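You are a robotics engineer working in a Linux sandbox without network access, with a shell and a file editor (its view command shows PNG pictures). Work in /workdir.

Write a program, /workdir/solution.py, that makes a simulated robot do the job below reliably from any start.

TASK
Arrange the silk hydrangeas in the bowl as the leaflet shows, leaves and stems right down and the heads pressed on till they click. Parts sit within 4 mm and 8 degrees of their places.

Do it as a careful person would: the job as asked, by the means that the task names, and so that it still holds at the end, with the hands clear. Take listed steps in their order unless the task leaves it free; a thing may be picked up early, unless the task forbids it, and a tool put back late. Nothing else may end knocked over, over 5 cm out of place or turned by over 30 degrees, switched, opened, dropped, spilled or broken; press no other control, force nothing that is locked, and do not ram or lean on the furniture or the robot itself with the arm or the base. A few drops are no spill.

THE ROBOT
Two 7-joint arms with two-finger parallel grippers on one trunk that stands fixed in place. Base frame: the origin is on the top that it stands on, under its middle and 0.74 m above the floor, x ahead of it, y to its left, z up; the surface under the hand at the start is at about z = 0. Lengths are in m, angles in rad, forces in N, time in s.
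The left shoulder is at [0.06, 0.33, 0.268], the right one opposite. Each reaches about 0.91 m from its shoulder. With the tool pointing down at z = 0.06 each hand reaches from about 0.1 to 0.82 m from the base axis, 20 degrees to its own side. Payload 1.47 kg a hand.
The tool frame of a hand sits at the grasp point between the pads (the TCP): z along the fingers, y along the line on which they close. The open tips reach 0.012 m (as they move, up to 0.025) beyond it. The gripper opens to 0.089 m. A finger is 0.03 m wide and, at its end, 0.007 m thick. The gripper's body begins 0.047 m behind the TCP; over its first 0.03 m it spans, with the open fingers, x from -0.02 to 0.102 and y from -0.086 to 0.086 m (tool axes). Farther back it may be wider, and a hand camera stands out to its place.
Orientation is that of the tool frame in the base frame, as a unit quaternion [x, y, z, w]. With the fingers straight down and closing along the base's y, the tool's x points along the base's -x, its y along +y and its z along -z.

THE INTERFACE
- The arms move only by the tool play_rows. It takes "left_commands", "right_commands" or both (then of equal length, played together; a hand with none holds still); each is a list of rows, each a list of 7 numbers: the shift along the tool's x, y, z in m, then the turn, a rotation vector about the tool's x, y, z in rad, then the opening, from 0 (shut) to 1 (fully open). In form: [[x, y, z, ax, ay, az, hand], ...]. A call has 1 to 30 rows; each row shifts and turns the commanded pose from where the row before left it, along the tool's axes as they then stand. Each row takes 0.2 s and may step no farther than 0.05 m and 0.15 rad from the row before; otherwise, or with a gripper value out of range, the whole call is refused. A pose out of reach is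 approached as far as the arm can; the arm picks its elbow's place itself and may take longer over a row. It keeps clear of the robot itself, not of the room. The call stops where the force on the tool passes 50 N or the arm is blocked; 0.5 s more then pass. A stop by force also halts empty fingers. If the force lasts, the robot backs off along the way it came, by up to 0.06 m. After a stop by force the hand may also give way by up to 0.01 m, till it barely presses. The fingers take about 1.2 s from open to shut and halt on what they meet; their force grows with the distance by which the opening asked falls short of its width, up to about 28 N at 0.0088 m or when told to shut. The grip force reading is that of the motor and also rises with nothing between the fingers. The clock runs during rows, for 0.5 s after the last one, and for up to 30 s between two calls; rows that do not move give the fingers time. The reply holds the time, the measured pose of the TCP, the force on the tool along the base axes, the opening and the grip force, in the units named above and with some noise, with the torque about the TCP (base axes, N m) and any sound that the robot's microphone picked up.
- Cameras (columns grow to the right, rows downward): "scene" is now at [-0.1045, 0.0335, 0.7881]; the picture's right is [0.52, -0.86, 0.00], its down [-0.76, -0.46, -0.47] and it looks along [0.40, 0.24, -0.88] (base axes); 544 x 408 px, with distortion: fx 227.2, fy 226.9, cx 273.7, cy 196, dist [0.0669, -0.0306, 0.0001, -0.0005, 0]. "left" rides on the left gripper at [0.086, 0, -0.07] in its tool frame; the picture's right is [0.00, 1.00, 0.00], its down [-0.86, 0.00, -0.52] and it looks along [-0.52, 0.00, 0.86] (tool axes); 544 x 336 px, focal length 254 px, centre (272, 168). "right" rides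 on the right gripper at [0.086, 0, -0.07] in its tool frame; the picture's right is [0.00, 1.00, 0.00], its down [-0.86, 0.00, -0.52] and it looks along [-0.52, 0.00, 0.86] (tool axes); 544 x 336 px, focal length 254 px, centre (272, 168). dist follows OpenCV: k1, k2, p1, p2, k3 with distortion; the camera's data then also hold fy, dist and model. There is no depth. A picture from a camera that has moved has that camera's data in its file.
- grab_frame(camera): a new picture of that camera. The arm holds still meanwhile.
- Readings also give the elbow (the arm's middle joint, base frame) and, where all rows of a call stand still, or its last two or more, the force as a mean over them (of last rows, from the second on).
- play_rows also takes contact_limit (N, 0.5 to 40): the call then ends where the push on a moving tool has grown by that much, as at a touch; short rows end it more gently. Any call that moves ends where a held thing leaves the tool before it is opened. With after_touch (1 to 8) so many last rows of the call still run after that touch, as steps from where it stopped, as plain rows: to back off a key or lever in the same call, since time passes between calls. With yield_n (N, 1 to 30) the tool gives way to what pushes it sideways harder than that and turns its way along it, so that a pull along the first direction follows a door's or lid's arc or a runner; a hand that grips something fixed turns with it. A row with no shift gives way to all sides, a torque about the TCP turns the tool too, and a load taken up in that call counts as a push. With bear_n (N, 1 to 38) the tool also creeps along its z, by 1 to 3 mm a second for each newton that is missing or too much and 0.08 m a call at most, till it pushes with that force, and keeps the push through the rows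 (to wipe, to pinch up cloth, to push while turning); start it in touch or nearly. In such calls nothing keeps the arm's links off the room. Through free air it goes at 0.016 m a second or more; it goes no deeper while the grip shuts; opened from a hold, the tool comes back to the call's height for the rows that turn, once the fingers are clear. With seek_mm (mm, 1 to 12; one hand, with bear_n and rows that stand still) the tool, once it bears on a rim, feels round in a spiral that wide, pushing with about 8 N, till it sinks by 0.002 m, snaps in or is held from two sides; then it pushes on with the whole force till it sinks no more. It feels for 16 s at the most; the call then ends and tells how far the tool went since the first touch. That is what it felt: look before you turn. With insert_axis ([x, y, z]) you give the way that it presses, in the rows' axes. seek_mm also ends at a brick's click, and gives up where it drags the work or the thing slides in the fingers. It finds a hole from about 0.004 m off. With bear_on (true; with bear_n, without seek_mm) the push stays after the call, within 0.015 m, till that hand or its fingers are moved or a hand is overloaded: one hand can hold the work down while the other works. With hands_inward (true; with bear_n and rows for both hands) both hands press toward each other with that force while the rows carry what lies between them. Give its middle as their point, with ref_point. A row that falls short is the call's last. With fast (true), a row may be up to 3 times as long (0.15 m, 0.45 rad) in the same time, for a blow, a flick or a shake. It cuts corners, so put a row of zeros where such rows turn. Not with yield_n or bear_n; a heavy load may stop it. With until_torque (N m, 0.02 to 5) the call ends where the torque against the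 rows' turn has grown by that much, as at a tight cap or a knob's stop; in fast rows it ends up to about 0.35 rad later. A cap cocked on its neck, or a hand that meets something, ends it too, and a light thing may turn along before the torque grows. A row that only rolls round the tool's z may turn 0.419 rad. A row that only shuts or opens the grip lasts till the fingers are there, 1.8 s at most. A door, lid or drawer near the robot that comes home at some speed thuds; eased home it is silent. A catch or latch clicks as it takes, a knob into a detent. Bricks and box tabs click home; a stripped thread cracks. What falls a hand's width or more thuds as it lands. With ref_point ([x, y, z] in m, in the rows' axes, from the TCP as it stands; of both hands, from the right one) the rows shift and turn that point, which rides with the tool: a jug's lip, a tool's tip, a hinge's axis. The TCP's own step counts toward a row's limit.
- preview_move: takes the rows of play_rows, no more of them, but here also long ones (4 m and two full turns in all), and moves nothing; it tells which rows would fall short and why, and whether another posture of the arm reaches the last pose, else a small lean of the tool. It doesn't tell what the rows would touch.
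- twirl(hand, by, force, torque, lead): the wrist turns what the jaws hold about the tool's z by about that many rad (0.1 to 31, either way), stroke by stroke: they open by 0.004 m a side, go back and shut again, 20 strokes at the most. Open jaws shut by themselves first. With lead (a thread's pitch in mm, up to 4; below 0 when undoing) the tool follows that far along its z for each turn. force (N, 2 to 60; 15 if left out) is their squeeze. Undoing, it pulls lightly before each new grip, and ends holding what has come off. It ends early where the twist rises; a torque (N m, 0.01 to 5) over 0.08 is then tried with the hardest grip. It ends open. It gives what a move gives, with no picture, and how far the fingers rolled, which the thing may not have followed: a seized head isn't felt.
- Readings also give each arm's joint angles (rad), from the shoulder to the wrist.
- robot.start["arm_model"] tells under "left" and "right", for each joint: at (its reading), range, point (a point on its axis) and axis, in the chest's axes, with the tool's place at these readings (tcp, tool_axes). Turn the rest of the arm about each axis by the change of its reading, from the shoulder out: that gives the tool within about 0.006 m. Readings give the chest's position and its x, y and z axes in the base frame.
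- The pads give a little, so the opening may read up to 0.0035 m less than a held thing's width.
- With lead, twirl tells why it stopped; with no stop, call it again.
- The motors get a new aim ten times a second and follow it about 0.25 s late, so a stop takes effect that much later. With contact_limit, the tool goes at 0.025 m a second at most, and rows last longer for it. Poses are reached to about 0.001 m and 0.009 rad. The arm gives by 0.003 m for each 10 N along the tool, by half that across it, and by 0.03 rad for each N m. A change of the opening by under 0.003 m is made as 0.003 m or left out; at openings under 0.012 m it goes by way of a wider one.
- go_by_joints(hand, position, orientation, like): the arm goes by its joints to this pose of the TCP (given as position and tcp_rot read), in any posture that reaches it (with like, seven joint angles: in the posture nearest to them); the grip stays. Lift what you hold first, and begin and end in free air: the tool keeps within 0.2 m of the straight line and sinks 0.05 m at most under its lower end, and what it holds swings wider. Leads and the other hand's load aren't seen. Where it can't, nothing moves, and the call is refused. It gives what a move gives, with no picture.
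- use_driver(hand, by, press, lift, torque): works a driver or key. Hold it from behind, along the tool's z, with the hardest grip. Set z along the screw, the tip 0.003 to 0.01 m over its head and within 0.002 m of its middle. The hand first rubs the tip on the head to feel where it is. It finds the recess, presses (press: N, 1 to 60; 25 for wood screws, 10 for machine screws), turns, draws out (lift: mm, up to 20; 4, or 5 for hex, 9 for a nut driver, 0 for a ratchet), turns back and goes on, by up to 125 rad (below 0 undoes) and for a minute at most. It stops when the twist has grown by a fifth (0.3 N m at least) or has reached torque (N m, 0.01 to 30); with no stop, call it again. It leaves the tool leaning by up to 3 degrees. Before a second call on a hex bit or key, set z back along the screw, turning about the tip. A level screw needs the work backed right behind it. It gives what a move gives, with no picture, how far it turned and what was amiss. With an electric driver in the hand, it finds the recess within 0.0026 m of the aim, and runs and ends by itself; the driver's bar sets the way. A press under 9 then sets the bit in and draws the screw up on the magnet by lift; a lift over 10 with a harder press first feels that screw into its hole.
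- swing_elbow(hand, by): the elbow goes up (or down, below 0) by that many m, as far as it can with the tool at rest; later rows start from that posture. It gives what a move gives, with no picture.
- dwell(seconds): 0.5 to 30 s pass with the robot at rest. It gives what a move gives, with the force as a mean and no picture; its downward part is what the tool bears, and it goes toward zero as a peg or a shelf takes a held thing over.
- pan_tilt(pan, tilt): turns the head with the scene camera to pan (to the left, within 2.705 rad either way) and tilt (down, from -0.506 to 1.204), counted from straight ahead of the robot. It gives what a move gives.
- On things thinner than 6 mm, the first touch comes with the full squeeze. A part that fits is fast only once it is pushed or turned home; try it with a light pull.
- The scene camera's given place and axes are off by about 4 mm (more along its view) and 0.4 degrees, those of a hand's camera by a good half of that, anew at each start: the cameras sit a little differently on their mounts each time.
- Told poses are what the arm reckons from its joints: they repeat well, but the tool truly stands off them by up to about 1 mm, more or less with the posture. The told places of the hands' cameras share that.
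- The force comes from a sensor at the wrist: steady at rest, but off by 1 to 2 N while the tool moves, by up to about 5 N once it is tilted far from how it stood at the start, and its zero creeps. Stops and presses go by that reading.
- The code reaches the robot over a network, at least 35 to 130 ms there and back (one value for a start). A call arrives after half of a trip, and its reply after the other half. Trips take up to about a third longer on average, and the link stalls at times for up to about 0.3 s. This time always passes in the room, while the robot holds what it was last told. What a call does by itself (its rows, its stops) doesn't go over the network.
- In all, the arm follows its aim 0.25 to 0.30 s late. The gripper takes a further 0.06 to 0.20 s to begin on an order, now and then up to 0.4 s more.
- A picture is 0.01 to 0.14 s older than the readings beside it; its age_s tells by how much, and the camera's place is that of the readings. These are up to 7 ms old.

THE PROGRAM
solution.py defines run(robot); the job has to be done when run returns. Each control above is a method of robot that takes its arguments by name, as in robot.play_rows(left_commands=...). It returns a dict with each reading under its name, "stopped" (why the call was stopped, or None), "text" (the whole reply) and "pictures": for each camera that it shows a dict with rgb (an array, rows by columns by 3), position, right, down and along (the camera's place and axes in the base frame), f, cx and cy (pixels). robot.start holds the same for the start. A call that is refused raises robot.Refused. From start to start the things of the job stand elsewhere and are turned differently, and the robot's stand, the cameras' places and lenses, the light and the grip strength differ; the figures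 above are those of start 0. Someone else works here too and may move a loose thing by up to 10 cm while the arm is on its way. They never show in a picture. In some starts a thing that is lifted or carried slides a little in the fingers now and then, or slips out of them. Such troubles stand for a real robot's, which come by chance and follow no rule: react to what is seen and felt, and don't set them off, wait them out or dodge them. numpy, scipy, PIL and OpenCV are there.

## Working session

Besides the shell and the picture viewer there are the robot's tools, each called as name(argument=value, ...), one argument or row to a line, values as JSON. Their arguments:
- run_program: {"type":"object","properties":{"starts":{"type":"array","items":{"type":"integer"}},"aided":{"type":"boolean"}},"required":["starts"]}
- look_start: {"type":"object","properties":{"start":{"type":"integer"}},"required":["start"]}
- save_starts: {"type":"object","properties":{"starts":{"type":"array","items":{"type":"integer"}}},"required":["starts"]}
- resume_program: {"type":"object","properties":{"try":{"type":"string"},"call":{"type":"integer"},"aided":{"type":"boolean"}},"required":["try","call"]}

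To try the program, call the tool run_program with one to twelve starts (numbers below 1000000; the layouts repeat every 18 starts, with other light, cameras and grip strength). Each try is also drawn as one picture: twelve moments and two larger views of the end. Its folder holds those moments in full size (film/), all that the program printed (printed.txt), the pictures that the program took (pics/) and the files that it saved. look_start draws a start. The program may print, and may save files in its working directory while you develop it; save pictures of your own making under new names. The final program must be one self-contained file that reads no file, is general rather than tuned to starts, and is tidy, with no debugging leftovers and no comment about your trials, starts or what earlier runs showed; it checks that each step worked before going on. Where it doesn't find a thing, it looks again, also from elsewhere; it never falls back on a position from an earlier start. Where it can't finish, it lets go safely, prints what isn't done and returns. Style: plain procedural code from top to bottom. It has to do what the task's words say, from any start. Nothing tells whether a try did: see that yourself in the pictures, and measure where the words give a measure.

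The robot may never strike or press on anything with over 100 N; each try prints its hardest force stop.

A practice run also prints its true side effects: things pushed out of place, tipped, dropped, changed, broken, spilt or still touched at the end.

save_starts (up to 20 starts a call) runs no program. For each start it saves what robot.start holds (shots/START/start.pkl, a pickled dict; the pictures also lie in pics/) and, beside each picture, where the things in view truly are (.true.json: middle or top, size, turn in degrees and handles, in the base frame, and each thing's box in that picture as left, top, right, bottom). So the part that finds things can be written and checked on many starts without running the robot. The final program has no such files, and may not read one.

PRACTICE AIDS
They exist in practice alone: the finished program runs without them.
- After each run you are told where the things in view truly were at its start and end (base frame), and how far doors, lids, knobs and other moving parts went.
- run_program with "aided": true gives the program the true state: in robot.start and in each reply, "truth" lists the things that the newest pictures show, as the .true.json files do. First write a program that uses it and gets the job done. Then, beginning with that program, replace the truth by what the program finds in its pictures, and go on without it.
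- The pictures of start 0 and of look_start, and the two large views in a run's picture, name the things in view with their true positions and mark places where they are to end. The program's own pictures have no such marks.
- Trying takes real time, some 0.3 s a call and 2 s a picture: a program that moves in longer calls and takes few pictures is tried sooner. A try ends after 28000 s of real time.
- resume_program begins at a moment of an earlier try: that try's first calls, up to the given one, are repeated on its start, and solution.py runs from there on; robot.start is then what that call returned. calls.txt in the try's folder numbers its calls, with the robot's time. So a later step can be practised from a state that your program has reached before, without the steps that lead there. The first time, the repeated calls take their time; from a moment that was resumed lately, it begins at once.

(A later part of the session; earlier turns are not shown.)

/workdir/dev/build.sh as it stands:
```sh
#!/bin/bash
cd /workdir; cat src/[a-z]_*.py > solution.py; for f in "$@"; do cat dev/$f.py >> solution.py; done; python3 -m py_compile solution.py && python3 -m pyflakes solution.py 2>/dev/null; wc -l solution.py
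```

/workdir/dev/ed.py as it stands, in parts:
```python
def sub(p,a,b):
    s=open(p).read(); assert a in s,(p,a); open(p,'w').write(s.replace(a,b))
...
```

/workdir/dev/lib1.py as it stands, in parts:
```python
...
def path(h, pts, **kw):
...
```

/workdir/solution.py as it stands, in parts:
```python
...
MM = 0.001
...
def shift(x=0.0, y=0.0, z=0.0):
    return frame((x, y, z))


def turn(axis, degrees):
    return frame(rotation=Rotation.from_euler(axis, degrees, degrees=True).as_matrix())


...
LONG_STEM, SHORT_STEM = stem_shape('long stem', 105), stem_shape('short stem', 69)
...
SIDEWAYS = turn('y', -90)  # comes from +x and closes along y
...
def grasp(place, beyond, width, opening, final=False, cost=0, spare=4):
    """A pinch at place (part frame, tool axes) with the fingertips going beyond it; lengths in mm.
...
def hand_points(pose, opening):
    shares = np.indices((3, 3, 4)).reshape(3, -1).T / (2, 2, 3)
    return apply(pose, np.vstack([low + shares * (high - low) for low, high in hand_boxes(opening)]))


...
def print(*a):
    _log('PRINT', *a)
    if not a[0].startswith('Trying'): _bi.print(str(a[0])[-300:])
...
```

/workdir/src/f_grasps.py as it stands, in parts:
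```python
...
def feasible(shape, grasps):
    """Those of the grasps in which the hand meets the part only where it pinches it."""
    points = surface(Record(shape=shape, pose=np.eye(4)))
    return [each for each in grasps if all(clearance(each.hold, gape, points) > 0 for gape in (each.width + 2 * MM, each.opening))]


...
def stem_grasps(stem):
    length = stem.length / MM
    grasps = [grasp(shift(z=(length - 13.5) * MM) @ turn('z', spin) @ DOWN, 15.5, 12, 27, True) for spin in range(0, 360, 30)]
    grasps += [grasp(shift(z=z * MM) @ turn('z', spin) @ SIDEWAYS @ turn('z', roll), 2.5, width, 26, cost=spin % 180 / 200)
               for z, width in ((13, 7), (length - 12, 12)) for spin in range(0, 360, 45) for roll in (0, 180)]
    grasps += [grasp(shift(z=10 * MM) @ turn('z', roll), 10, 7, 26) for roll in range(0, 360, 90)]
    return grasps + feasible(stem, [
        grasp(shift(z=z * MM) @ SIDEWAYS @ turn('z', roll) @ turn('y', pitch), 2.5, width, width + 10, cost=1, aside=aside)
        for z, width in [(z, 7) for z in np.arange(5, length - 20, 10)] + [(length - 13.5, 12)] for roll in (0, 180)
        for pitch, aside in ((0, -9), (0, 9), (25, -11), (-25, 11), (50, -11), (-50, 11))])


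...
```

```bash
cd /workdir; cat src/g_table* src/h_handling*
```

```text
# ---------------------------------------------------------------- what is where

BOWL_BEARINGS = {'left': (295, 200, 100), 'right': (250, 160, 70)}
LEAST_SUPPORT = {'leaf': 0.5, 'stem': 0.2, 'head': 0.35}  # of a seated part in plain view

table = Record()  # the bowl's pose, its seats, the loose parts known, and where picks failed or parts were lost


def leaflet_stages():
    """The seats in the leaflet's order: what goes there, its pose in the bowl, and how deep it goes in."""
    def seats(shape, places, height, depth):
        return [Record(shape=shape, place=place @ shift(z=height * MM), depth=depth * MM,
                       filled=False, clicked=False, called_off=False, attempts=0) for place in places]

    centre, far, far_left, near_left, nearest, near_right, far_right = HOLES
    return [seats(LEAF, [SLOTS[index] for index in (2, 3, 1, 4, 0, 5)], -20, 20),
            seats(LONG_STEM, [centre], -27.5, 27.5) + seats(SHORT_STEM, HOLES[1:], -27.5, 27.5),
            seats(WHITE_HEAD, [nearest, far_left, far_right], 29.5, 12)
            + seats(BLUE_HEAD, [far, near_left, near_right], 29.5, 12) + seats(PINK_HEAD, [centre], 65.5, 12)]


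def seated_parts():
    return [Record(shape=seat.shape, pose=table.bowl @ seat.place) for seat in table.seats if seat.filled]


def from_bowl(points):
    """How near these points come to the bowl's axis."""
    return np.hypot(*(np.reshape(points, (-1, 3)) - table.bowl[:3, 3])[:, :2].T).min()


def holder():
    return next((hand for hand in OTHER if rig.load[hand]), None)


def obstacles(but=None):
    """Points on the bowl and on all parts that stand somewhere."""
    bowl = [ring(60, radius, 0) for radius in (20, 40, 55, 70)] + [ring(90, 86, z) for z in (3, -10, -25)] + [ring(60, 70, -45)]
    return np.vstack([apply(table.bowl, np.vstack(bowl))] + [surface(part) for part in table.loose + seated_parts() if part is not but])


def look_round(hand, centre, distance, bearings):
    """Pictures of centre from several sides; the bearings count from the way that the arm points."""
    open_wide(hand)
    azimuth = heading(centre - np.array(rig.model[hand]['point'][0]))
    poses = [raised(hand, viewpoint(centre, distance, azimuth + bearing, 58)) for bearing in bearings]
    stops = [(solve_arm(hand, pose), pose) for pose in poses]
    stops = sorted(((angles[6], pose) for angles, pose in stops if angles is not None), key=lambda stop: stop[0],
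                   reverse=rig.reply[hand + '_joint angles'][6] > 0)
    views = []
    for _, pose in stops:
        with suppress(Blocked):
            travel(hand, pose, room=0.26 if hand == 'left' else 0.36)
            views.append(look(hand))
    return views


def find_bowl():
    """Find the empty bowl and use it to learn how the hands' cameras sit."""
    for hand, y in (('left', 0.3), ('right', 0.0), ('left', 0.55), ('right', -0.3)):
        bowl, match = find_foam(look_round(hand, np.array([0.35, y, 0.05]), 0.36, [295]))
        if match < 0.5:
            continue
        left, right = (look_round(each, bowl[:3, 3], 0.23, BOWL_BEARINGS[each]) for each in ('left', 'right'))
        bowl, match = find_foam(right + left)
        if match < 0.6 or len(right) < 2 or len(left) < 2:
            continue
        balance_colours(right[0], bowl)
        balance_colours(left[0], bowl)
        table.bowl, support = calibrate(right + left, turn_to_holes(right + left, bowl))
        if support > 0.6:
            return
    raise GiveUp('the bowl was not found')


def fit_bowl(guess, views, slack, reaches):
    """Fit the bowl, with all that it holds, as it stands on the table."""
    pieces = [('green', np.vstack([HOLE_EDGES, FOAM_EDGES]))]
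    for seat in table.seats:
        if seat.filled and seat.shape.kind != 'stem':
            colour, edges = seat.shape.pieces[0]
            pieces.append((colour, moved(seat.place, edges)))
    return fit(pieces, guess, views, (slack, slack, 0.1, 0.1, 0.1, slack), reaches=reaches)


def bowl_in_place(view):
    seen, support = fit_bowl(table.bowl, [view], 1.5, (4, 2))
    return support > 0.35 - 0.009 * len(seated_parts()) and near(seen, table.bowl, 3 * MM, 2)


def sits_in(seat, pose):
    goal, mouth = table.bowl @ seat.place, (0, 0, max(seat.depth, 0.02))
    angle = gap(goal, pose)[1] if seat.shape is LEAF else lean(pose)
    return np.linalg.norm(apply(pose, mouth) - apply(goal, mouth)) < 4 * MM and angle < 7.5


def check_seat(seat, views, in_view=1.0):
    """Take a seat as filled only if the views show its part sitting right; one that has gone is searched for there."""
    colour, edges = seat.shape.pieces[0]
    goal, buried = table.bowl @ seat.place, 0 if seat.shape.kind == 'head' else seat.depth
    pose, support = fit([(colour, edges[edges[:, 0, 2] > buried])], goal, views,
                        [1.5] * 3 + [3 if buried else 0.1] * 3, goal @ shift(z=buried))
    filled_now = support > in_view * LEAST_SUPPORT[seat.shape.kind] and sits_in(seat, pose)
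    if seat.filled and not filled_now:
        table.lost_at.append(goal[:3, 3])
    seat.filled = filled_now
    table.loose = [part for part in table.loose if not (filled_now and part.shape is seat.shape and near(part.pose, pose, 8 * MM, 180))]


def check_bowl():
    """Look at the bowl from all sides, follow it if it has moved, and check the parts in it."""
    hand = 'right' if holder() == 'left' else 'left'
    views = look_round(hand, table.bowl[:3, 3], 0.27, BOWL_BEARINGS[hand])
    if len(views) < 2:
        raise Trouble('the bowl cannot be looked at')
    guesses, (foam, match) = [table.bowl], find_foam(views)
    if match > 0.3:
        guesses.append(turn_to_holes(views, frame((*foam[:2, 3], table.bowl[2, 3]), table.bowl[:3, :3])))
    seen, support = max((fit_bowl(guess, views, 5, (10, 6, 3, 2)) for guess in guesses), key=lambda result: result[1])
    if support < 0.18:
        raise Trouble('the bowl is not to be seen')
    by_holes, support = fit([('green', HOLE_EDGES)], seen, views, (2, 2, 0.1, 0.1, 0.1, 2), reaches=(3, 2, 2, 2))
    seen, doubt = by_holes if support > 0.3 else seen, 1 if hand == 'left' else 2
    if not near(seen, table.bowl, doubt * MM, doubt * 0.6):
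        table.bowl = seen
    crowded = any(part.shape.kind == 'head' for part in seated_parts())
    for seat in table.seats:
        if {'leaf': True, 'stem': not crowded, 'head': seat.filled}[seat.shape.kind]:
            check_seat(seat, views, 0.5 if crowded else 1)


def still_there(part, views):
    seen, support = refit(part.shape, part.pose, views, 2, 2)
    return support > 0.3 and near(seen, part.pose, 3 * MM, 4)


def survey(centre):
    """Look at a stretch of the table from all sides and list the loose parts that lie there."""
    hand = 'right' if centre[1] < 0.15 else 'left'
    views = look_round(hand, np.r_[centre[:2], 0.04], 0.31, (45, 135, 225, 315))
    if len(views) < 2:
        return
    table.loose = [part for part in table.loose if still_there(part, views)
                   or abs(apply(part.pose, part.shape.middle) - centre)[:2].max() > SURVEY_RADIUS - 0.04]
    for shape in (LEAF, LONG_STEM, SHORT_STEM, PINK_HEAD, BLUE_HEAD, WHITE_HEAD):
        empty = [seat for seat in table.seats if seat.shape is shape and not seat.filled]
        for part in find_parts(views, shape, len(empty) - len(loose(shape)), table.loose + seated_parts(), table.bowl, centre):
            seat = next((seat for seat in empty if sits_in(seat, part.pose) and (seat.clicked or shape.kind != 'head')), None)
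            if seat:
                seat.filled = True
            else:
                table.loose.append(part)


def loose(shape):
    return [part for part in table.loose if part.shape is shape]


def search(seat):
    """Survey the places where parts were lost, then the likeliest others, until a part for this seat is known."""
    while table.lost_at:
        place = table.lost_at[-1]
        if from_bowl(place) < 0.12:
            check_bowl()
        table.lost_at = [other for other in table.lost_at if np.linalg.norm((other - place)[:2]) > 0.1]
        survey(place)
    offsets = [(0.06, -0.32), (0.04, 0.3), (0.03, 0), (0.15, -0.4), (-0.08, -0.3), (0.15, 0.1), (-0.08, 0.4), (0.15, 0.45), (0.05, -0.6)]
    if seat.shape.kind == 'head':
        offsets[:2] = offsets[1::-1]
    while not seat.filled and not loose(seat.shape):
        if not offsets:
            raise GiveUp(f'no loose {seat.shape.name} was found')
        survey(table.bowl[:3, 3] + (*offsets.pop(0), 0))


# ---------------------------------------------------------------- handling one part

def square_up(part):
    """Spin a round part's frame about its axis until x points ahead or, where it lies, up."""
    if part.shape.kind != 'leaf':
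        way = (0, 0, 1) if 45 < lean(part.pose) < 135 else (1, 0, 0)
        part.pose = part.pose @ turn('z', heading(part.pose[:3, :3].T @ way))


def pick_pose(part, grasp, skew):
    """The tool's pose for a grasp; with a skew, the closing fingers turn the part into line."""
    return part.pose @ grasp.hold @ grasp.pinch @ turn('x', skew) @ inverse(grasp.pinch)


def choose_goal(seat, grasp, hold):
    """How best to seat a part that the left hand holds so: the part's pose in the seat and a cost, or None."""
    points, options = obstacles(), []
    for spin in (0,) if seat.shape is LEAF else range(0, 360, 15):
        goal = table.bowl @ seat.place @ turn('z', spin)
        pose = goal @ hold
        room = clearance(pose, grasp.opening, points)
        if room > 1 * MM and lean(pose, (0, 0, -1)) < 26:
            options.append((max(0, 8 - room / MM) / 4 + angle_between(pose[:3, 0], (1, 0, 0)) / 180, goal))
    for cost, goal in sorted(options, key=lambda option: option[0]):
        angles = solve_arm('left', goal @ hold)
        if angles is not None:
            return Record(pose=goal, cost=cost + 8 * max(0, angles[3] - 3))
    return None


def choose_pick(seat):
    """The easiest way to pick up a loose part for this seat, or None. A part at the bowl goes first, before it is shut in."""
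    shape, options = seat.shape, []
    for part in loose(shape):
        square_up(part)
        urgency = 12 if from_bowl(surface(part)) < 0.15 else 0
        for grasp, skew in product(grasps_for(part), (0, -10, 10, -20, 20) if shape is LEAF else (0,)):
            pose = pick_pose(part, grasp, skew)
            tilt = lean(pose, (0, 0, -1))
            if tilt < 60:
                cost = grasp.cost + abs(skew) / 15 + angle_between(pose[:3, 0], (1, 0, 0)) / 180 - pose[1, 3] / 4 - urgency
                for hand, detour in [('left', 0)] if grasp.final else [('right', 2.5), ('left', 6)]:
                    awkward = tilt / (20 if SIDE[hand] * pose[1, 3] > -0.05 else 13)
                    failures = sum(used == hand and near(pose, tried, 25 * MM, 30) for used, tried in table.failed_picks)
                    options.append((cost + detour + awkward + 3 * failures, Record(hand=hand, part=part, grasp=grasp, skew=skew)))
    best, least, around = None, np.inf, {id(part): obstacles(but=part) for part in loose(shape)}
    for cost, option in sorted(options, key=lambda pair: pair[0]):
        if cost >= least:
            break
        hand, part, grasp = option.hand, option.part, option.grasp
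        pose, points = pick_pose(part, grasp, option.skew), around[id(part)]
        way = [pose @ shift(z=-back) for back in (0, 0.03, 0.06, 0.1, 0.15)]
        height = hand_points(pose, grasp.opening)[:, 2].min() - max(0, surface(part)[:, 2].min())
        if height < -2 * MM or clearance(pose, grasp.width, points) < -2 * MM:
            continue
        room = min(clearance(stop, grasp.opening, points) for stop in way)
        cost += max(0, 6 - room / MM) / 3 + max(0, 25 - height / MM) / 15
        if cost >= least or room < -2 * MM or hand == 'right' and not leaves_room(shape, grasp):
            continue
        if grasp.final and shape is LEAF:
            goal = choose_goal(seat, grasp, grasp.hold)
            cost += goal.cost if goal else 8
        if (cost < least and not any(at_leaflet(table.bowl, hand_points(stop, grasp.opening)).any() for stop in way)
                and all(solve_arm(hand, stop) is not None for stop in (pose, raised(hand, way[-1])))):
            best, least, option.tight = option, cost, room < 6 * MM
    return best


def way_out(part, pose):
    """The first leg for a hand at pose that takes a part out from under the bowl and its leaves, so that it can be lifted."""
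    body, points = surface(part), obstacles()
    things = cKDTree(points)

    def cost(leg):
        steps = [leg * share for share in (0.2, 0.4, 0.6, 0.8)] + [leg + (0, 0, rise) for rise in np.arange(0, 0.1, 0.008)]
        brushes = sum(things.query(body + step, distance_upper_bound=3.5 * MM)[0].min() < 1 for step in steps)
        knocks = sum(clearance(frame(step) @ pose, part.grasp.width, points) < 1 * MM for step in steps[1::2])
        return brushes + 4 * knocks + np.linalg.norm(leg[:2]) / 0.03

    legs = [-back * pose[:3, 2] for back in (0.03, 0.06, 0.1)]
    return min(legs + [np.r_[way * length, 4 * MM] for length in (0.025, 0.05, 0.08) for way in circle(12)], key=cost)


def forget(part, place):
    table.loose = [other for other in table.loose if other is not part]
    table.lost_at.append(place)


def close_on(hand, grasp):
    """Shut the fingers. Returns whether they hold something of the grasp's width."""
    set_opening(hand, 0)
    return -4 * MM < width(hand) - grasp.width < 3.5 * MM


def pick_up(seat):
    shape, option = seat.shape, choose_pick(seat)
    if option is None:
        forget(loose(shape)[0], apply(loose(shape)[0].pose, shape.middle))
        raise Trouble(f'there is no way to take the {shape.name}')
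    hand, part, grasp = option.hand, option.part, option.grasp
    place = apply(part.pose, shape.middle)
    rig.opening[hand] = grasp.opening
    target = pick_pose(part, grasp, option.skew)
    try:
        travel(hand, target @ shift(z=-0.15))
    except Trouble:
        table.failed_picks.append((hand, target))
        raise
    view = look(hand)
    seen, support = refit(shape, part.pose, [view], 3, 3)
    if support < 0.25 or np.linalg.norm(apply(seen, shape.middle) - place) > 4 * MM:
        forget(part, place)
        raise Trouble(f'the {shape.name} is no longer where it was')
    part.pose = refit(shape, part.pose, part.views + [view], 3, 3)[0]
    square_up(part)
    target = pick_pose(part, grasp, option.skew)
    if play(hand, [target @ shift(z=-0.09 if option.tight else -0.035)]) and not play(hand, [target], contact_limit=5):
        play(hand, [tool(hand) @ shift(z=-1 * MM)])
    short = gap(tool(hand), target)[0]
    if not (short < grasp.spare + 1 * MM and close_on(hand, grasp)):
        table.failed_picks.append((hand, target))
        forget(part, place)
        release(hand, grasp.opening, 120)
        raise Trouble(f'the {shape.name} was not gripped')
    table.loose = [other for other in table.loose if other is not part]
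    rig.load[hand], part.grasp, part.hold = part, grasp, grasp.hold @ shift(z=-short if short > 2 * MM else 0)
    if from_bowl(surface(part)) < 0.17:
        play(hand, [frame(way_out(part, target)) @ rig.aim[hand]], contact_limit=6)
        play(hand, [raised(hand, rig.aim[hand])], step=0.015)
    else:
        draw_back(hand, (8, 18, 32))


def draw_back(hand, steps):
    """Back away along the fingers, by these distances in mm, and rise."""
    path = [rig.aim[hand] @ shift(z=-back * MM) for back in steps]
    play(hand, path + [raised(hand, path[-1])])


def release(hand, opening, back=50):
    rig.load[hand] = None
    set_opening(hand, opening)
    draw_back(hand, (15, back))


def side_view(hand):
    """The other hand's view of this one, corrected by where it shows the nearer finger."""
    view, pose, edges = look(OTHER[hand]), rig.lens[hand].offset @ tool(hand), finger_edges(width(hand))
    nearer = edges[edges[:, 0, 1] * apply(inverse(pose), camera(view)[:3, 3])[1] > 0]
    seen, support = fit([('dark', nearer)], pose, [view], (1.5, 0.1, 1.5, 0.1, 0.3, 0.1), reaches=(4, 2, 2))
    if support > 0.3:
        view.tool = pose @ inverse(seen) @ view.tool
    return view


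def fit_hold(hand, views, pivots=range(-70, 71, 10)):
    """The tool's pose in the frame of the part that it holds, which may have slid or pivoted; and the support.

    For a head that is the support of its socket, which alone tells how it is turned, in all views but one."""
    part, pose = rig.load[hand], rig.lens[hand].offset @ tool(hand)
    pieces, pinch, expected = part.shape.pieces, pose @ part.grasp.pinch, pose @ inverse(part.hold)
    if part.shape.kind == 'head':
        ball = fit(pieces[:1], expected, views, (2, 0.4, 3, 0.1, 0.1, 0.1), pinch)[0]
        for guess, angle in ((ball, 2), (ball, 8), (turn_to_socket(ball, views), 8)):
            seen = fit(pieces, guess, views, [2, 0.4, 3] + [angle] * 3, pinch, (8, 4, 2, 2))[0]
            support = sorted(fit(pieces[1:], seen, [view], [0.1] * 6, reaches=(2,))[1] for view in views)[1]
            if support > 0.35:
                break
        return inverse(seen if support > 0.35 else ball) @ pose, support
    guesses = [pinch @ turn('y', pivot) @ inverse(pinch) @ expected for pivot in pivots]
    seen, support = max((fit(pieces, guess, views, (3, 0.4, 3, 1.5, 5, 1.5), pinch, (10, 6, 3, 2, 2)) for guess in guesses),
                        key=lambda result: result[1] - min(gap(expected, result[0])[1] / 200, 0.08))
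    return inverse(seen) @ pose, support


def inspect(hand, pose, sides):
    """Hold the part near that pose of the tool and measure, from so many sides, how it sits in the fingers.

    The other hand looks about along the line on which they close, so that a pivot shows. Returns the hand's own view."""
    part, other = rig.load[hand], OTHER[hand]
    spot = np.r_[(pose @ inverse(part.hold))[:2, 3], SAFE_HEIGHT - 0.035]
    closing = (SIDE[hand] * heading(pose[:3, 1]) - 17) % 180 + 17
    turned = frame(spot) @ turn('z', SIDE[hand] * (np.clip(closing, 70, 145) - closing)) @ frame(-spot) @ pose
    travel(hand, pose if solve_arm(hand, turned) is None else turned)
    open_wide(other)
    views = []
    for bearing in (90, 125, 70) if closing < 110 else (125, 90, 70):
        with suppress(Blocked):
            travel(other, kept_clear(viewpoint(spot, 0.23, bearing * SIDE[hand], 10), [tool(hand)], 0), room=0)
            views.append(side_view(hand))
        if len(views) >= sides or views and bearing == 70:
            own = look(hand)
            hold, support = fit_hold(hand, views + [own])
            if support > 0.35 or part.shape.kind == 'head' and not part.grasp.final:
                part.hold = hold
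                return own
    if width(hand) < 3 * MM and part.grasp.width < 3 * MM:
        lose(hand)
    set_down(hand)
    raise Trouble(f'the {part.shape.name} in the {hand} hand could not be made out')


def set_down(hand):
    """Lower what the hand holds onto the place from which it was taken."""
    part = rig.load[hand]
    pose, place = part.pose @ part.hold, apply(part.pose, part.shape.middle)
    if lean(pose, (0, 0, -1)) > 30 or solve_arm(hand, pose) is None:
        pose = frame(place) @ turn('z', 180) @ DOWN
    travel(hand, raised(hand, pose))
    play(hand, [shift(z=-5 * MM) @ pose], contact_limit=4)
    release(hand, part.grasp.opening + 10 * MM)
    table.lost_at.append(place)


def hand_over(giver, seat):
    """Pass the part to the other hand: to the left one in a final grasp, to the right one so as to allow that."""
    part, taker = rig.load[giver], OTHER[giver]
    options = [(hands_apart(part.hold, part.grasp.opening, grasp.hold, grasp.opening), grasp)
               for grasp in GRASPS[part.shape.name] if grasp.final == (taker == 'left')]
    for room, grasp in sorted(options, key=lambda option: option[1].cost - min(option[0] / MM, 15) / 4):
        place = None
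        if room > 4 * MM and (choose_goal(seat, grasp, grasp.hold) if grasp.final else leaves_room(part.shape, grasp)):
            place = meeting_place({giver: part.hold, taker: grasp.hold}, taker)
        if place is not None:
            break
    else:
        set_down(giver)
        raise Trouble(f'the {part.shape.name} cannot be passed on as it is held')
    rig.opening[taker] = grasp.opening
    travel(taker, ASIDE[taker] @ place @ grasp.hold, room=0.3)
    travel(giver, place @ part.hold, room=0)
    play(taker, [place @ grasp.hold @ shift(z=-0.08)])
    planned = part.hold
    part.hold, support = fit_hold(giver, [look(taker), look(giver)])
    target = tool(giver) @ inverse(part.hold) @ grasp.hold
    if support < 0.35 and part.shape.kind != 'head' or not near(planned, part.hold, 12 * MM, 12):
        raise Trouble(f'the {part.shape.name} shifted in the {giver} hand')
    if not (play(taker, [target @ shift(z=-0.035)]) and play(taker, [target], contact_limit=5) and close_on(taker, grasp)):
        release(taker, grasp.opening)
        raise Trouble(f'the {taker} hand missed the {part.shape.name}')
    release(giver, part.grasp.opening + 4 * MM)
    rig.load[taker], part.grasp, part.hold = part, grasp, grasp.hold


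def line_up(target):
    """Bring the left hand exactly over target, at the height where it is."""
    for _ in range(3):
        above = shift(z=tool('left')[2, 3] - target[2, 3]) @ target
        if gap(tool('left'), above)[0] < 0.6 * MM:
            break
        rig.aim['left'] = tool('left')
        play('left', [above])


def sink(target, force, slant=0):
    """Lower the left hand until it meets that force. Returns how far above target it stands and whether it clicked.

    A push bends the arm outward; a slant toward the shoulder makes up for that."""
    depth = tool('left')[2, 3] - target[2, 3] + (4 + 0.4 * force) * MM
    inward = unit((rig.model['left']['point'][0] - target[:3, 3]) * (1, 1, 0))
    deep = frame(slant * depth * inward) @ shift(z=-(4 + 0.4 * force) * MM) @ target
    play('left', [deep], step=4 * MM, contact_limit=force)
    clicked = 'snap' in rig.reply['text']
    if not rig.reply['stopped']:
        rig.aim['left'] = deep
        play('left', [tool('left')], step=0.02)
    return tool('left')[2, 3] - target[2, 3], clicked


def ease_in(target):
    """Lower a leaf or stem, the hand giving way to the sides of its hole. Returns how far above target it ends."""
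    sink(target, 5)
    take_reply(rig.robot.play_rows(left_commands=[[0] * 7] * 15, bear_n=8, yield_n=1, insert_axis=(-tool('left')[2, :3]).tolist()))
    rig.aim['left'] = shift(z=-2 * MM) @ tool('left')
    return tool('left')[2, 3] - target[2, 3]


def press_on(seat, target):
    """Press a head until it clicks; if it jams, let it right itself and grip it anew. Returns as ease_in does."""
    high, seat.clicked = sink(target, 7)
    for force in (22, 30, 30):
        if seat.clicked or not -4 * MM < high < 8 * MM:
            break
        line_up(target)
        seat.clicked = sink(target, force, 0.35)[1]
        if force > 22 and not seat.clicked:
            set_opening('left', rig.load['left'].grasp.opening)
            play('left', [shift(z=2 * MM) @ target])
            set_opening('left', 0)
    line_up(target)
    return high


def put_in(seat, goal, view):
    """Seat the part that the left hand holds above it. A doubtful look calls that off, but not twice running."""
    part, wary, seat.called_off = rig.load['left'], not seat.called_off, True
    target = goal @ part.hold
    hover = shift(z=seat.depth + 7 * MM) @ target
    if wary and not bowl_in_place(view):
        check_bowl()
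        raise Trouble('the bowl had moved')
    way = [between(tool('left'), raised('left', hover), share) for share in (0, 0.33, 0.67, 1)]
    way += [between(way[-1], target, share) for share in (0.33, 0.67, 1)]
    play('right', [kept_clear(rig.aim['right'], way, part.grasp.opening)])
    travel('left', shift(z=5 * MM) @ hover, room=0)
    if wary and seat.shape.kind != 'head':
        hold, support = fit_hold('left', [side_view('left'), look('left')], pivots=[0])
        if support > 0.45 and not near(inverse(hold), inverse(part.hold), 1.8 * MM, 3):
            raise Trouble(f'the {part.shape.name} shifted in the fingers')
    seat.called_off = False
    play('left', [hover])
    line_up(target)
    high = press_on(seat, target) if seat.shape.kind == 'head' else ease_in(target)
    if not (seat.clicked if seat.shape.kind == 'head' else -3.5 * MM < high < 2.5 * MM):
        play('left', [shift(z=rise * MM) @ rig.aim['left'] for rise in (8, 18, 35)])
        if seat.shape.kind == 'head' and high < -4 * MM:
            stem = next(other for other in table.seats if np.allclose(other.place[:2, 3], seat.place[:2, 3]))
            check_seat(stem, [look('right'), look('left')])
        check_bowl()
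        raise Trouble(f'the {part.shape.name} stopped {high / MM:.0f} mm above its seat')
    release('left', part.grasp.opening)
    seat.filled = True
    check_seat(seat, [look('right'), look('left')])
```

```bash
cd /workdir; cat src/i_job*; cat dev/x_drop.py; cat dev/trace.py
```

```text
# ---------------------------------------------------------------- the job

def work_on(seat):
    """One attempt to fill a seat, going on from wherever the last one ended."""
    if holder() and rig.load[holder()].shape is not seat.shape:
        set_down(holder())
    if not holder():
        search(seat)
        if seat.filled:
            return
        pick_up(seat)
    hand, sides = holder(), 1 if seat.attempts == 1 else 2
    part = rig.load[hand]
    goal = hand == 'left' and part.grasp.final and choose_goal(seat, part.grasp, part.hold)
    if goal:
        view = inspect(hand, shift(z=SAFE_HEIGHT - goal.pose[2, 3]) @ goal.pose @ part.hold, sides)
        goal = choose_goal(seat, part.grasp, part.hold)
    else:
        inspect(hand, shift(0.36, 0.1 * SIDE[hand], SAFE_HEIGHT + 0.04) @ turn('z', 205) @ DOWN, sides)
    if goal:
        put_in(seat, goal.pose, view)
    else:
        hand_over(hand, seat)


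def fill(seats):
    """Work on the first empty one of these seats until a look round the bowl shows them all filled."""
    for _ in range(20 * len(seats)):
        seat = next((seat for seat in seats if not seat.filled), None)
        try:
            if seat is None:
                check_bowl()
                if all(seat.filled for seat in seats):
                    return
                continue
            seat.attempts += 1
            if seat.attempts > 16:
                break
            if seat.attempts % 5 == 0:
                check_bowl()
            work_on(seat)
        except Trouble as trouble:
            print(f'Trying again: {trouble}.')
    raise GiveUp('there were too many failed attempts')


def withdraw():
    """Put down what is still held and take both hands well clear."""
    if holder():
        set_down(holder())
    for hand in OTHER:
        play(hand, [raised(hand, rig.aim[hand])])
        make_way(hand, table.bowl, 0.3)


def run(robot):
    connect(robot)
    stages = leaflet_stages()
    table.seats = sum(stages, [])
    table.bowl, table.loose, table.lost_at, table.failed_picks = shift(0.3), [], [], []
    try:
        find_bowl()
        for count in range(len(stages)):
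            fill(sum(stages[:count + 1], []))
    except (Trouble, GiveUp) as reason:
        print(f'Giving up: {reason}.')
    try:
        withdraw()
    except Trouble as trouble:
        print(f'Could not withdraw: {trouble}.')
    undone = [seat.shape.name for seat in table.seats if not seat.filled]
    print('Not in place: ' + ', '.join(undone) + '.' if undone else 'The arrangement is complete.')

_TMAX = 1500
_inspect = inspect
_D = Record(rng=None, count={'leaf': 0, 'stem': 0, 'head': 0}, seen=[])
def inspect(hand, pose, sides):
    part = rig.load[hand]; kind = part.shape.kind
    if _D.rng is None:
        _D.rng = np.random.default_rng(int(rig.robot.start['pictures']['left']['rgb'].sum()))
        _D.plan = {'leaf': _D.rng.choice(6, 1, replace=False), 'stem': _D.rng.choice(7, 2, replace=False), 'head': _D.rng.choice(7, 1, replace=False)}
    index = sum(s.filled for s in table.seats if s.shape.kind == kind)
    if index in _D.plan[kind] and (kind, index) not in _D.seen:
        _D.seen.append((kind, index))
        share = _D.rng.choice([0, 0.2, 0.45, 0.7, 1, 1])
        start, end = rig.aim[hand], raised(hand, pose)
        if share == 1: travel(hand, pose)
        elif share:
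            make_way(OTHER[hand], end, 0.25)
            play(hand, [frame(start[:3, 3] + share * (end - start)[:3, 3], start[:3, :3])])
        step = (rig.aim[hand][:3, :3].T @ unit((end - start)[:3, 3] * (1, 1, 0)) * (0.02 if 0 < share < 1 else 0)).tolist()
        wide = (width(hand) + 12 * MM) / FULL_OPENING
        _log('DROP', part.shape.name, index, share, tool(hand)[:3, 3] * 1000)
        rig.reply = rig.robot.play_rows(**{hand + '_commands': [step + [0, 0, 0, wide]] * 3})
        take_reply(rig.robot.play_rows(**{hand + '_commands': [[0] * 7]}))
        rig.aim[hand] = tool(hand)
    return _inspect(hand, pose, sides)


# ======== debug tracer (not part of the final program)
import sys as _sys, time as _time, pickle as _pickle, traceback as _tb, builtins as _bi, copy as _copy, os as _os
np.set_printoptions(precision=1, suppress=True, linewidth=220)
_TMAX = 1000
_LOG = open('out.txt', 'w', buffering=1); _V = []; _S = Record(truth=[], n=0)
def _log(*a): _LOG.write('%6.1f ' % rig.reply['t'] + ' '.join(str(x) for x in a) + '\n')
def print(*a):
    _log('PRINT', *a)
    if not a[0].startswith('Trying'): _bi.print(str(a[0])[-300:])
def _who(d=2): 
    f = _sys._getframe(d)
    while f.f_code.co_name in ('w', '<genexpr>', '<lambda>', '<listcomp>', 'refit', 'side_view'): f = f.f_back
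    return f.f_code.co_name
def _d(a, b):
    s = untwist(inverse(a) @ b); return np.r_[s[:3] * 1000, np.degrees(s[3:])]
_CEN = {'leaf': (0.0447, 0, 0.0219), 'long stem': (0, 0, 0.0525), 'short stem': (0, 0, 0.0345)}
def _tr(shape, pose):
    c = apply(pose, _CEN.get(shape.name, (0, 0, 0.025)))
    T = [t for t in _S.truth if 'centre' in t and t['name'] != 'leaflet' and all(w in t['name'] for w in shape.name.split())]
    if not T: return ''
    t = min(T, key=lambda t: np.linalg.norm(t['centre'] - c))
    return 'ERR %s tilt %.1f/%s' % ((c - t['centre']) * 1000, lean(pose), t.get('tilt')) if np.linalg.norm(t['centre'] - c) < 0.03 else 'no truth'
def _wrap(name, after=None, before=None):
    f = globals()[name]
    def w(*a, **k):
        if before: before(*a, **k)
        r = f(*a, **k)
        if after: after(r, *a, **k)
        return r
    globals()[name] = w
def look(hand):
    r = rig.robot.grab_frame(camera=hand); v = view_of(r['pictures'][hand], hand); _S.truth = r.get('truth') or []
    v.n = _S.n; _S.n += 1
    p = rig.load[holder()] if holder() else None
    _V.append(dict(view=Record(**{k: x for k, x in vars(v).items() if k != 'rgb'}), hand=hand, who=_who(), truth=_S.truth, t=rig.reply['t'],
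                   reply={k: x for k, x in rig.reply.items() if k not in ('pictures', 'truth', 'arm_model')}, bowl=table.bowl,
                   load=p and (holder(), p.shape.name, p.hold, p.grasp), loose=[(q.shape.name, q.pose) for q in table.loose],
                   seated=[(s.shape.name, s.place, table.bowl @ s.place) for s in table.seats if s.filled]))
    _pickle.dump(_V, open('views.pkl', 'wb'))
    return v
def _extra():
    return [l[:140] for l in rig.reply['text'].split('\n') if not l.startswith(('t:', 'left_', 'right_', 'chest', 'head pan')) and 'joints allow' not in l and 'as much as was asked' not in l and 'stops so far' not in l]
def _play(r, hand, poses, **k):
    if not r and 'contact_limit' not in k and not near(poses[-1], tool(hand), 0.006, 2) or _extra() or (k.get('contact_limit') and not r and _who(3) != 'sink'):
        _log('  play', _who(3), hand, r, k, _d(poses[-1], tool(hand)), np.array(rig.reply[hand + '_force']), _extra())
_wrap('play', _play)
_wrap('swing', lambda r, hand, t, g: (not r or _extra()) and _log('  swing', hand, r, _d(t, tool(hand)), _extra()))
_wrap('calibrate', lambda r, *a: _log('calibrate', r[0][:3, 3] * 1000, '%.2f' % heading(r[0][:3, 0]), '%.2f' % r[1], rig.lens['right'].offset[:3, 3] * 1000, rig.lens['left'].cast * 100, rig.lens['right'].cast * 100))
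_wrap('find_foam', lambda r, v: _log('foam', r[1], r[0] is not None and r[0][:3, 3] * 1000))
_wrap('survey', before=lambda c: _log('survey', c * 1000, 'view', _S.n, 'cpu %.0f' % _time.process_time()))
_wrap('find_parts', lambda r, v, shape, count, *a: r and [_log('   found', shape.name, '%.2f' % p.support, apply(p.pose, shape.middle) * 1000, '%.0f' % lean(p.pose), _tr(shape, p.pose)) for p in r])
_wrap('choose_pick', lambda r, seat: _log('PICK', seat.shape.name, r and (r.hand, ([g is r.grasp for g in GRASPS[seat.shape.name]] + [True]).index(True), r.skew, (apply(r.part.pose, seat.shape.middle) * 1000).round().tolist(), 'tilt %.0f' % lean(pick_pose(r.part, r.grasp, r.skew), (0, 0, -1)))))
_wrap('refit', lambda r, shape, pose, views, *a: _who(3) not in ('find_parts', 'still_there') and _log('   refit', _who(3), 'v%d' % views[-1].n, len(views), '%.2f' % r[1], _d(pose @ frame(shape.middle), r[0] @ frame(shape.middle)), _tr(shape, r[0])))
_wrap('close_on', lambda r, hand, g: _log('   close', hand, r, '%.1f' % (width(hand) * 1000), rig.reply[hand + '_grip_force'], np.array(rig.reply[hand + '_force'])))
def _hold(r, hand, views, *a, **k):
    p = rig.load[hand]
    _log('   hold', _who(3), 'v%d' % views[-1].n, len(views), '%.2f' % r[1], _d(inverse(p.hold), inverse(r[0])), _tr(p.shape, rig.lens[hand].offset @ tool(hand) @ inverse(r[0])))
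_wrap('fit_hold', _hold)
_wrap('sink', lambda r, t, f, *a: _log('   sink', f, 'high %.1f' % (r[0] * 1000), r[1], (tool('left') - t)[:2, 3] * 1000, np.array(rig.reply['left_force']), bool(rig.reply['stopped'])))
_wrap('ease_in', lambda r, t: _log('   ease', 'high %.1f' % (r * 1000), (tool('left') - t)[:2, 3] * 1000, 'tilt %.1f' % gap(tool('left'), t)[1], np.array(rig.reply['left_force']), _extra()))
_wrap('release', before=lambda h, *o: _who(3) == 'put_in' and _log('   release', np.array(rig.reply['left_force'])))
_wrap('hand_over', None, lambda g, s: _log('HANDOVER', g))
_wrap('put_in', before=lambda seat, goal, view: _log('  put_in', (seat.place[:3, 3] * 1000).round().tolist(), 'yaw %.0f' % heading(-(goal @ rig.load['left'].hold)[:3, 0])))
_wrap('set_down', before=lambda h: _log('SET_DOWN', h))
_fit = fit
def fit(*a, **k):
    _S.last = _fit(*a, **k); return _S.last
_wrap('check_seat', lambda r, s, v, *a: (_who(3) != 'check_bowl' or (s.filled != _S.was) or s.filled and _S.last[1] < 0.3) and _log('   seat', s.shape.name, s.filled, 'v%d' % v[-1].n, '%.2f' % _S.last[1], _d(table.bowl @ s.place, _S.last[0]), _tr(s.shape, table.bowl @ s.place)), before=lambda s, *a: setattr(_S, 'was', s.filled))
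_wrap('way_out', lambda r, *a: _log('   way_out', r * 1000))
_wrap('bowl_in_place', lambda r, v: r or _log('   BOWL?', 'v%d' % v.n, '%.2f' % _S.last[1], _d(table.bowl, _S.last[0])))
_wrap('check_bowl', lambda r: _log('CHECK_BOWL v%d' % _S.n, table.bowl[:3, 3] * 1000, '%.2f' % heading(table.bowl[:3, 0]), [(t['centre'], t['yaw']) for t in _S.truth if t['name'] == 'flower bowl']))
_run = run
class _Proxy:
    def __init__(self, robot): self._r = robot
    def __getattr__(self, n):
        f = getattr(self._r, n)
        if n not in ('go_by_joints', 'play_rows'): return f
        def g(**k):
            if rig.reply['t'] > _TMAX: raise SystemError('time')
            try: return f(**k)
            except self._r.Refused as e:
                _log('  REFUSED', n, str(e)[:200]); raise
        return g
def run(robot):
    try: _run(_Proxy(robot))
    except Exception: print(_tb.format_exc())
    _log('END cpu %.0f' % _time.process_time())
```

```bash
cd /workdir; cat dev/ed.py; cat dev/mc.py; cat dev/u17.py
```

```text
def sub(p,a,b):
    s=open(p).read(); assert a in s,(p,a); open(p,'w').write(s.replace(a,b))
def between(p,a,b,new):
    s=open(p).read(); i=s.index(a); j=s.index(b,i) if b else len(s); open(p,'w').write(s[:i]+new+s[j:])
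A,B,C,D,E_,F,G,H,I=['/workdir/src/'+n+'.py' for n in 'a_geometry b_shapes c_vision d_search e_arms f_grasps g_table h_handling i_job'.split()]
T='/workdir/dev/trace.py'
exec(open('/workdir/dev/base.py').read())
L=load('018_start92'); L.at(30); UP=[p.pose for p in table.loose if lean(p.pose)>170][0]
L=load('018_start106'); L.at(25); SIDE45=[p.pose for p in table.loose if 40<lean(p.pose)<50][0]
L=load('017_start58'); L.at(20); SIDE90=[p.pose for p in table.loose if lean(p.pose)>10]
table.bowl=shift(.297,.288,.073); table.loose=[]; table.failed_picks=[]
rig.opening={'left':0.027,'right':0.027}
def hits(part,margin):
    p=surface(part); q=apply(inverse(table.bowl),p); r=np.hypot(q[:,0],q[:,1])
    if q[:,2].min()<-0.01 and (r<np.interp(q[:,2],(-0.06,-0.045,-0.025,0.003),(0.05,0.07,0.086,0.088)))[q[:,2]<0.003].any(): return True
    s=[surface(x) for x in seated_parts()]
    return bool(s) and cKDTree(np.vstack(s)).query(p)[0].min()<margin
def sample(kind,rng):
    while True:
        a=rng.uniform(0,2*np.pi); way=np.array([np.cos(a),np.sin(a),0]); yaw=turn('z',rng.uniform(0,360))
        if kind.startswith('leaf'):
            k=rng.integers(6); shape=LEAF; base={'leafup':UP,'leaf45':SIDE45,'leaf90':SIDE90[0]}[kind]; r=rng.uniform(.09,.17)
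            base=frame(-apply(base,shape.middle)*(1,1,0))@base
        elif kind.startswith('stem'):
            k=7+rng.integers(6); shape=SHORT_STEM; foam=kind=='stemfoam'; r=np.sqrt(rng.uniform(0,1))*.06 if foam else rng.uniform(.07,.17)
            base=shift(z=.0777 if foam else .019)@turn('y',88)@shift(z=-.035)
        else:
            k=13+rng.integers(7); foam=kind=='headfoam'; r=np.sqrt(rng.uniform(0,1))*.065 if foam else rng.uniform(.09,.19); shape=table.seats[k].shape
            base=shift(z=.099 if foam else .039)@frame(rotation=Rotation.random(random_state=rng.integers(1e6)).as_matrix())@frame(-shape.middle)
        for i,s in enumerate(table.seats): s.filled=i<k
        part=Record(shape=shape,pose=frame(table.bowl[:3,3]*(1,1,0)+r*way)@yaw@base)
        if kind=='stemfoam' and np.hypot(*(surface(part)-table.bowl[:3,3])[:,:2].T).max()>.083: continue
        if not hits(part,0.002): table.loose=[part]; return table.seats[k],part,r,np.degrees(a),k
if __name__=='__main__':
  for kind in sys.argv[2:]:
    rng=np.random.default_rng(1); ok=0; t0=time.time(); fails=[]; worst=0; N=int(sys.argv[1]); info=[]
    for _ in range(N):
        seat,part,r,a,k=sample(kind,rng); t1=time.time(); o=choose_pick(seat); worst=max(worst,time.time()-t1)
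        if o: part.grasp=o.grasp; table.loose=[]; t1=time.time(); o.slide=way_out(part,pick_pose(part,o.grasp,o.skew))[:2]; worst=max(worst,time.time()-t1); ok+=1; info.append('%s%.0f%s'%(o.hand[0],lean(pick_pose(part,o.grasp,o.skew),(0,0,-1)),'s%.0f'%(np.linalg.norm(o.slide)*1000) if np.any(getattr(o,'slide',0)) else ''))
        else: fails.append('%.0f/%.0f/%d'%(r*1000,a,k))
    print(kind,ok,'of',N,'worst %.1fs'%worst,'fails',*fails[:14],'| ok',*info[:16])
import sys,glob,re
for f in sorted(glob.glob(f'/workdir/runs/{sys.argv[1]}_*/out.txt')):
    if len(sys.argv)>2 and f.split('start')[1].split('/')[0] not in sys.argv[2:]: continue
    print('==',f.split('/')[3]); last=None; n=0; after=False
    for l in open(f):
        t,r=l[:7].strip(),l[7:].strip()
        if r.startswith('DROP'): print(' ',t,r); after=True; last=None
        elif r.startswith('found') and after and not re.search(r'\] [0-6] ERR',r): 
            if r[:22]!=last: print('    ',t,r[:100]); last=r[:22]
        elif r.startswith('PICK') and after and ("'left', 0" not in r and 'tilt 0' not in r and 'tilt 1\'' not in r) and 'None' not in r: print('    ',t,r[:100])
        elif r.startswith('PRINT') and 'slipped' not in r and 'Not in' not in r and 'shifted in the f' not in r:
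            if 'no way' in r:
                n+=1
                if n>1: continue
            else: n=0
            print('    ',t,r[6:].replace('Trying again','T')[:90])
```

```bash
cd /workdir; dev/build.sh; cat > /tmp/t1.py <<'E'
import sys; sys.path.insert(0,'/workdir')
from solution import *
np.set_printoptions(precision=1,suppress=True,linewidth=200)
st=SHORT_STEM
# stem lying with x up
for roll in (0,180):
  for pitch in (0,25,-25,50,-50):
    for aside in (-11,0,11):
        g=grasp(shift(z=25*MM)@SIDEWAYS@turn('z',roll)@turn('y',pitch),2.5,7,17,cost=1,aside=aside)
        pts=hand_points(g.hold,g.opening)
        print(roll,pitch,aside,'lowest x %.1f'%(pts[:,0].min()*1000), 'feasible',len(feasible(st,[g])))
E
python3 /tmp/t1.py
```

```text
1443 solution.py
0 0 -11 lowest x -2.8 feasible 1
0 0 0 lowest x -2.8 feasible 1
0 0 11 lowest x -2.8 feasible 1
0 25 -11 lowest x -4.3 feasible 1
0 25 0 lowest x -8.9 feasible 1
0 25 11 lowest x -13.6 feasible 1
0 -25 -11 lowest x -13.6 feasible 0
0 -25 0 lowest x -8.9 feasible 1
0 -25 11 lowest x -4.3 feasible 1
0 50 -11 lowest x -4.9 feasible 1
0 50 0 lowest x -13.3 feasible 1
0 50 11 lowest x -21.7 feasible 1
0 -50 -11 lowest x -38.0 feasible 0
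0 -50 0 lowest x -29.6 feasible 1
0 -50 11 lowest x -21.2 feasible 1
180 0 -11 lowest x -2.8 feasible 1
180 0 0 lowest x -2.8 feasible 1
180 0 11 lowest x -2.8 feasible 1
180 25 -11 lowest x -4.3 feasible 1
180 25 0 lowest x -8.9 feasible 1
180 25 11 lowest x -13.6 feasible 0
180 -25 -11 lowest x -13.6 feasible 1
180 -25 0 lowest x -8.9 feasible 1
180 -25 11 lowest x -4.3 feasible 1
180 50 -11 lowest x -4.9 feasible 1
180 50 0 lowest x -13.3 feasible 1
180 50 11 lowest x -21.7 feasible 0
180 -50 -11 lowest x -38.0 feasible 1
180 -50 0 lowest x -29.6 feasible 1
180 -50 11 lowest x -21.2 feasible 1
```

```bash
cd /workdir; python3 - <<'E'
exec(open('/workdir/dev/ed.py').read())
sub(F,"(25, -11), (-25, 11), (50, -11), (-50, 11))])","(25, -11), (-25, 11), (50, -11))])")
E
cp -r src /tmp/src_019; dev/build.sh trace x_drop
```

```text
1557 solution.py
```

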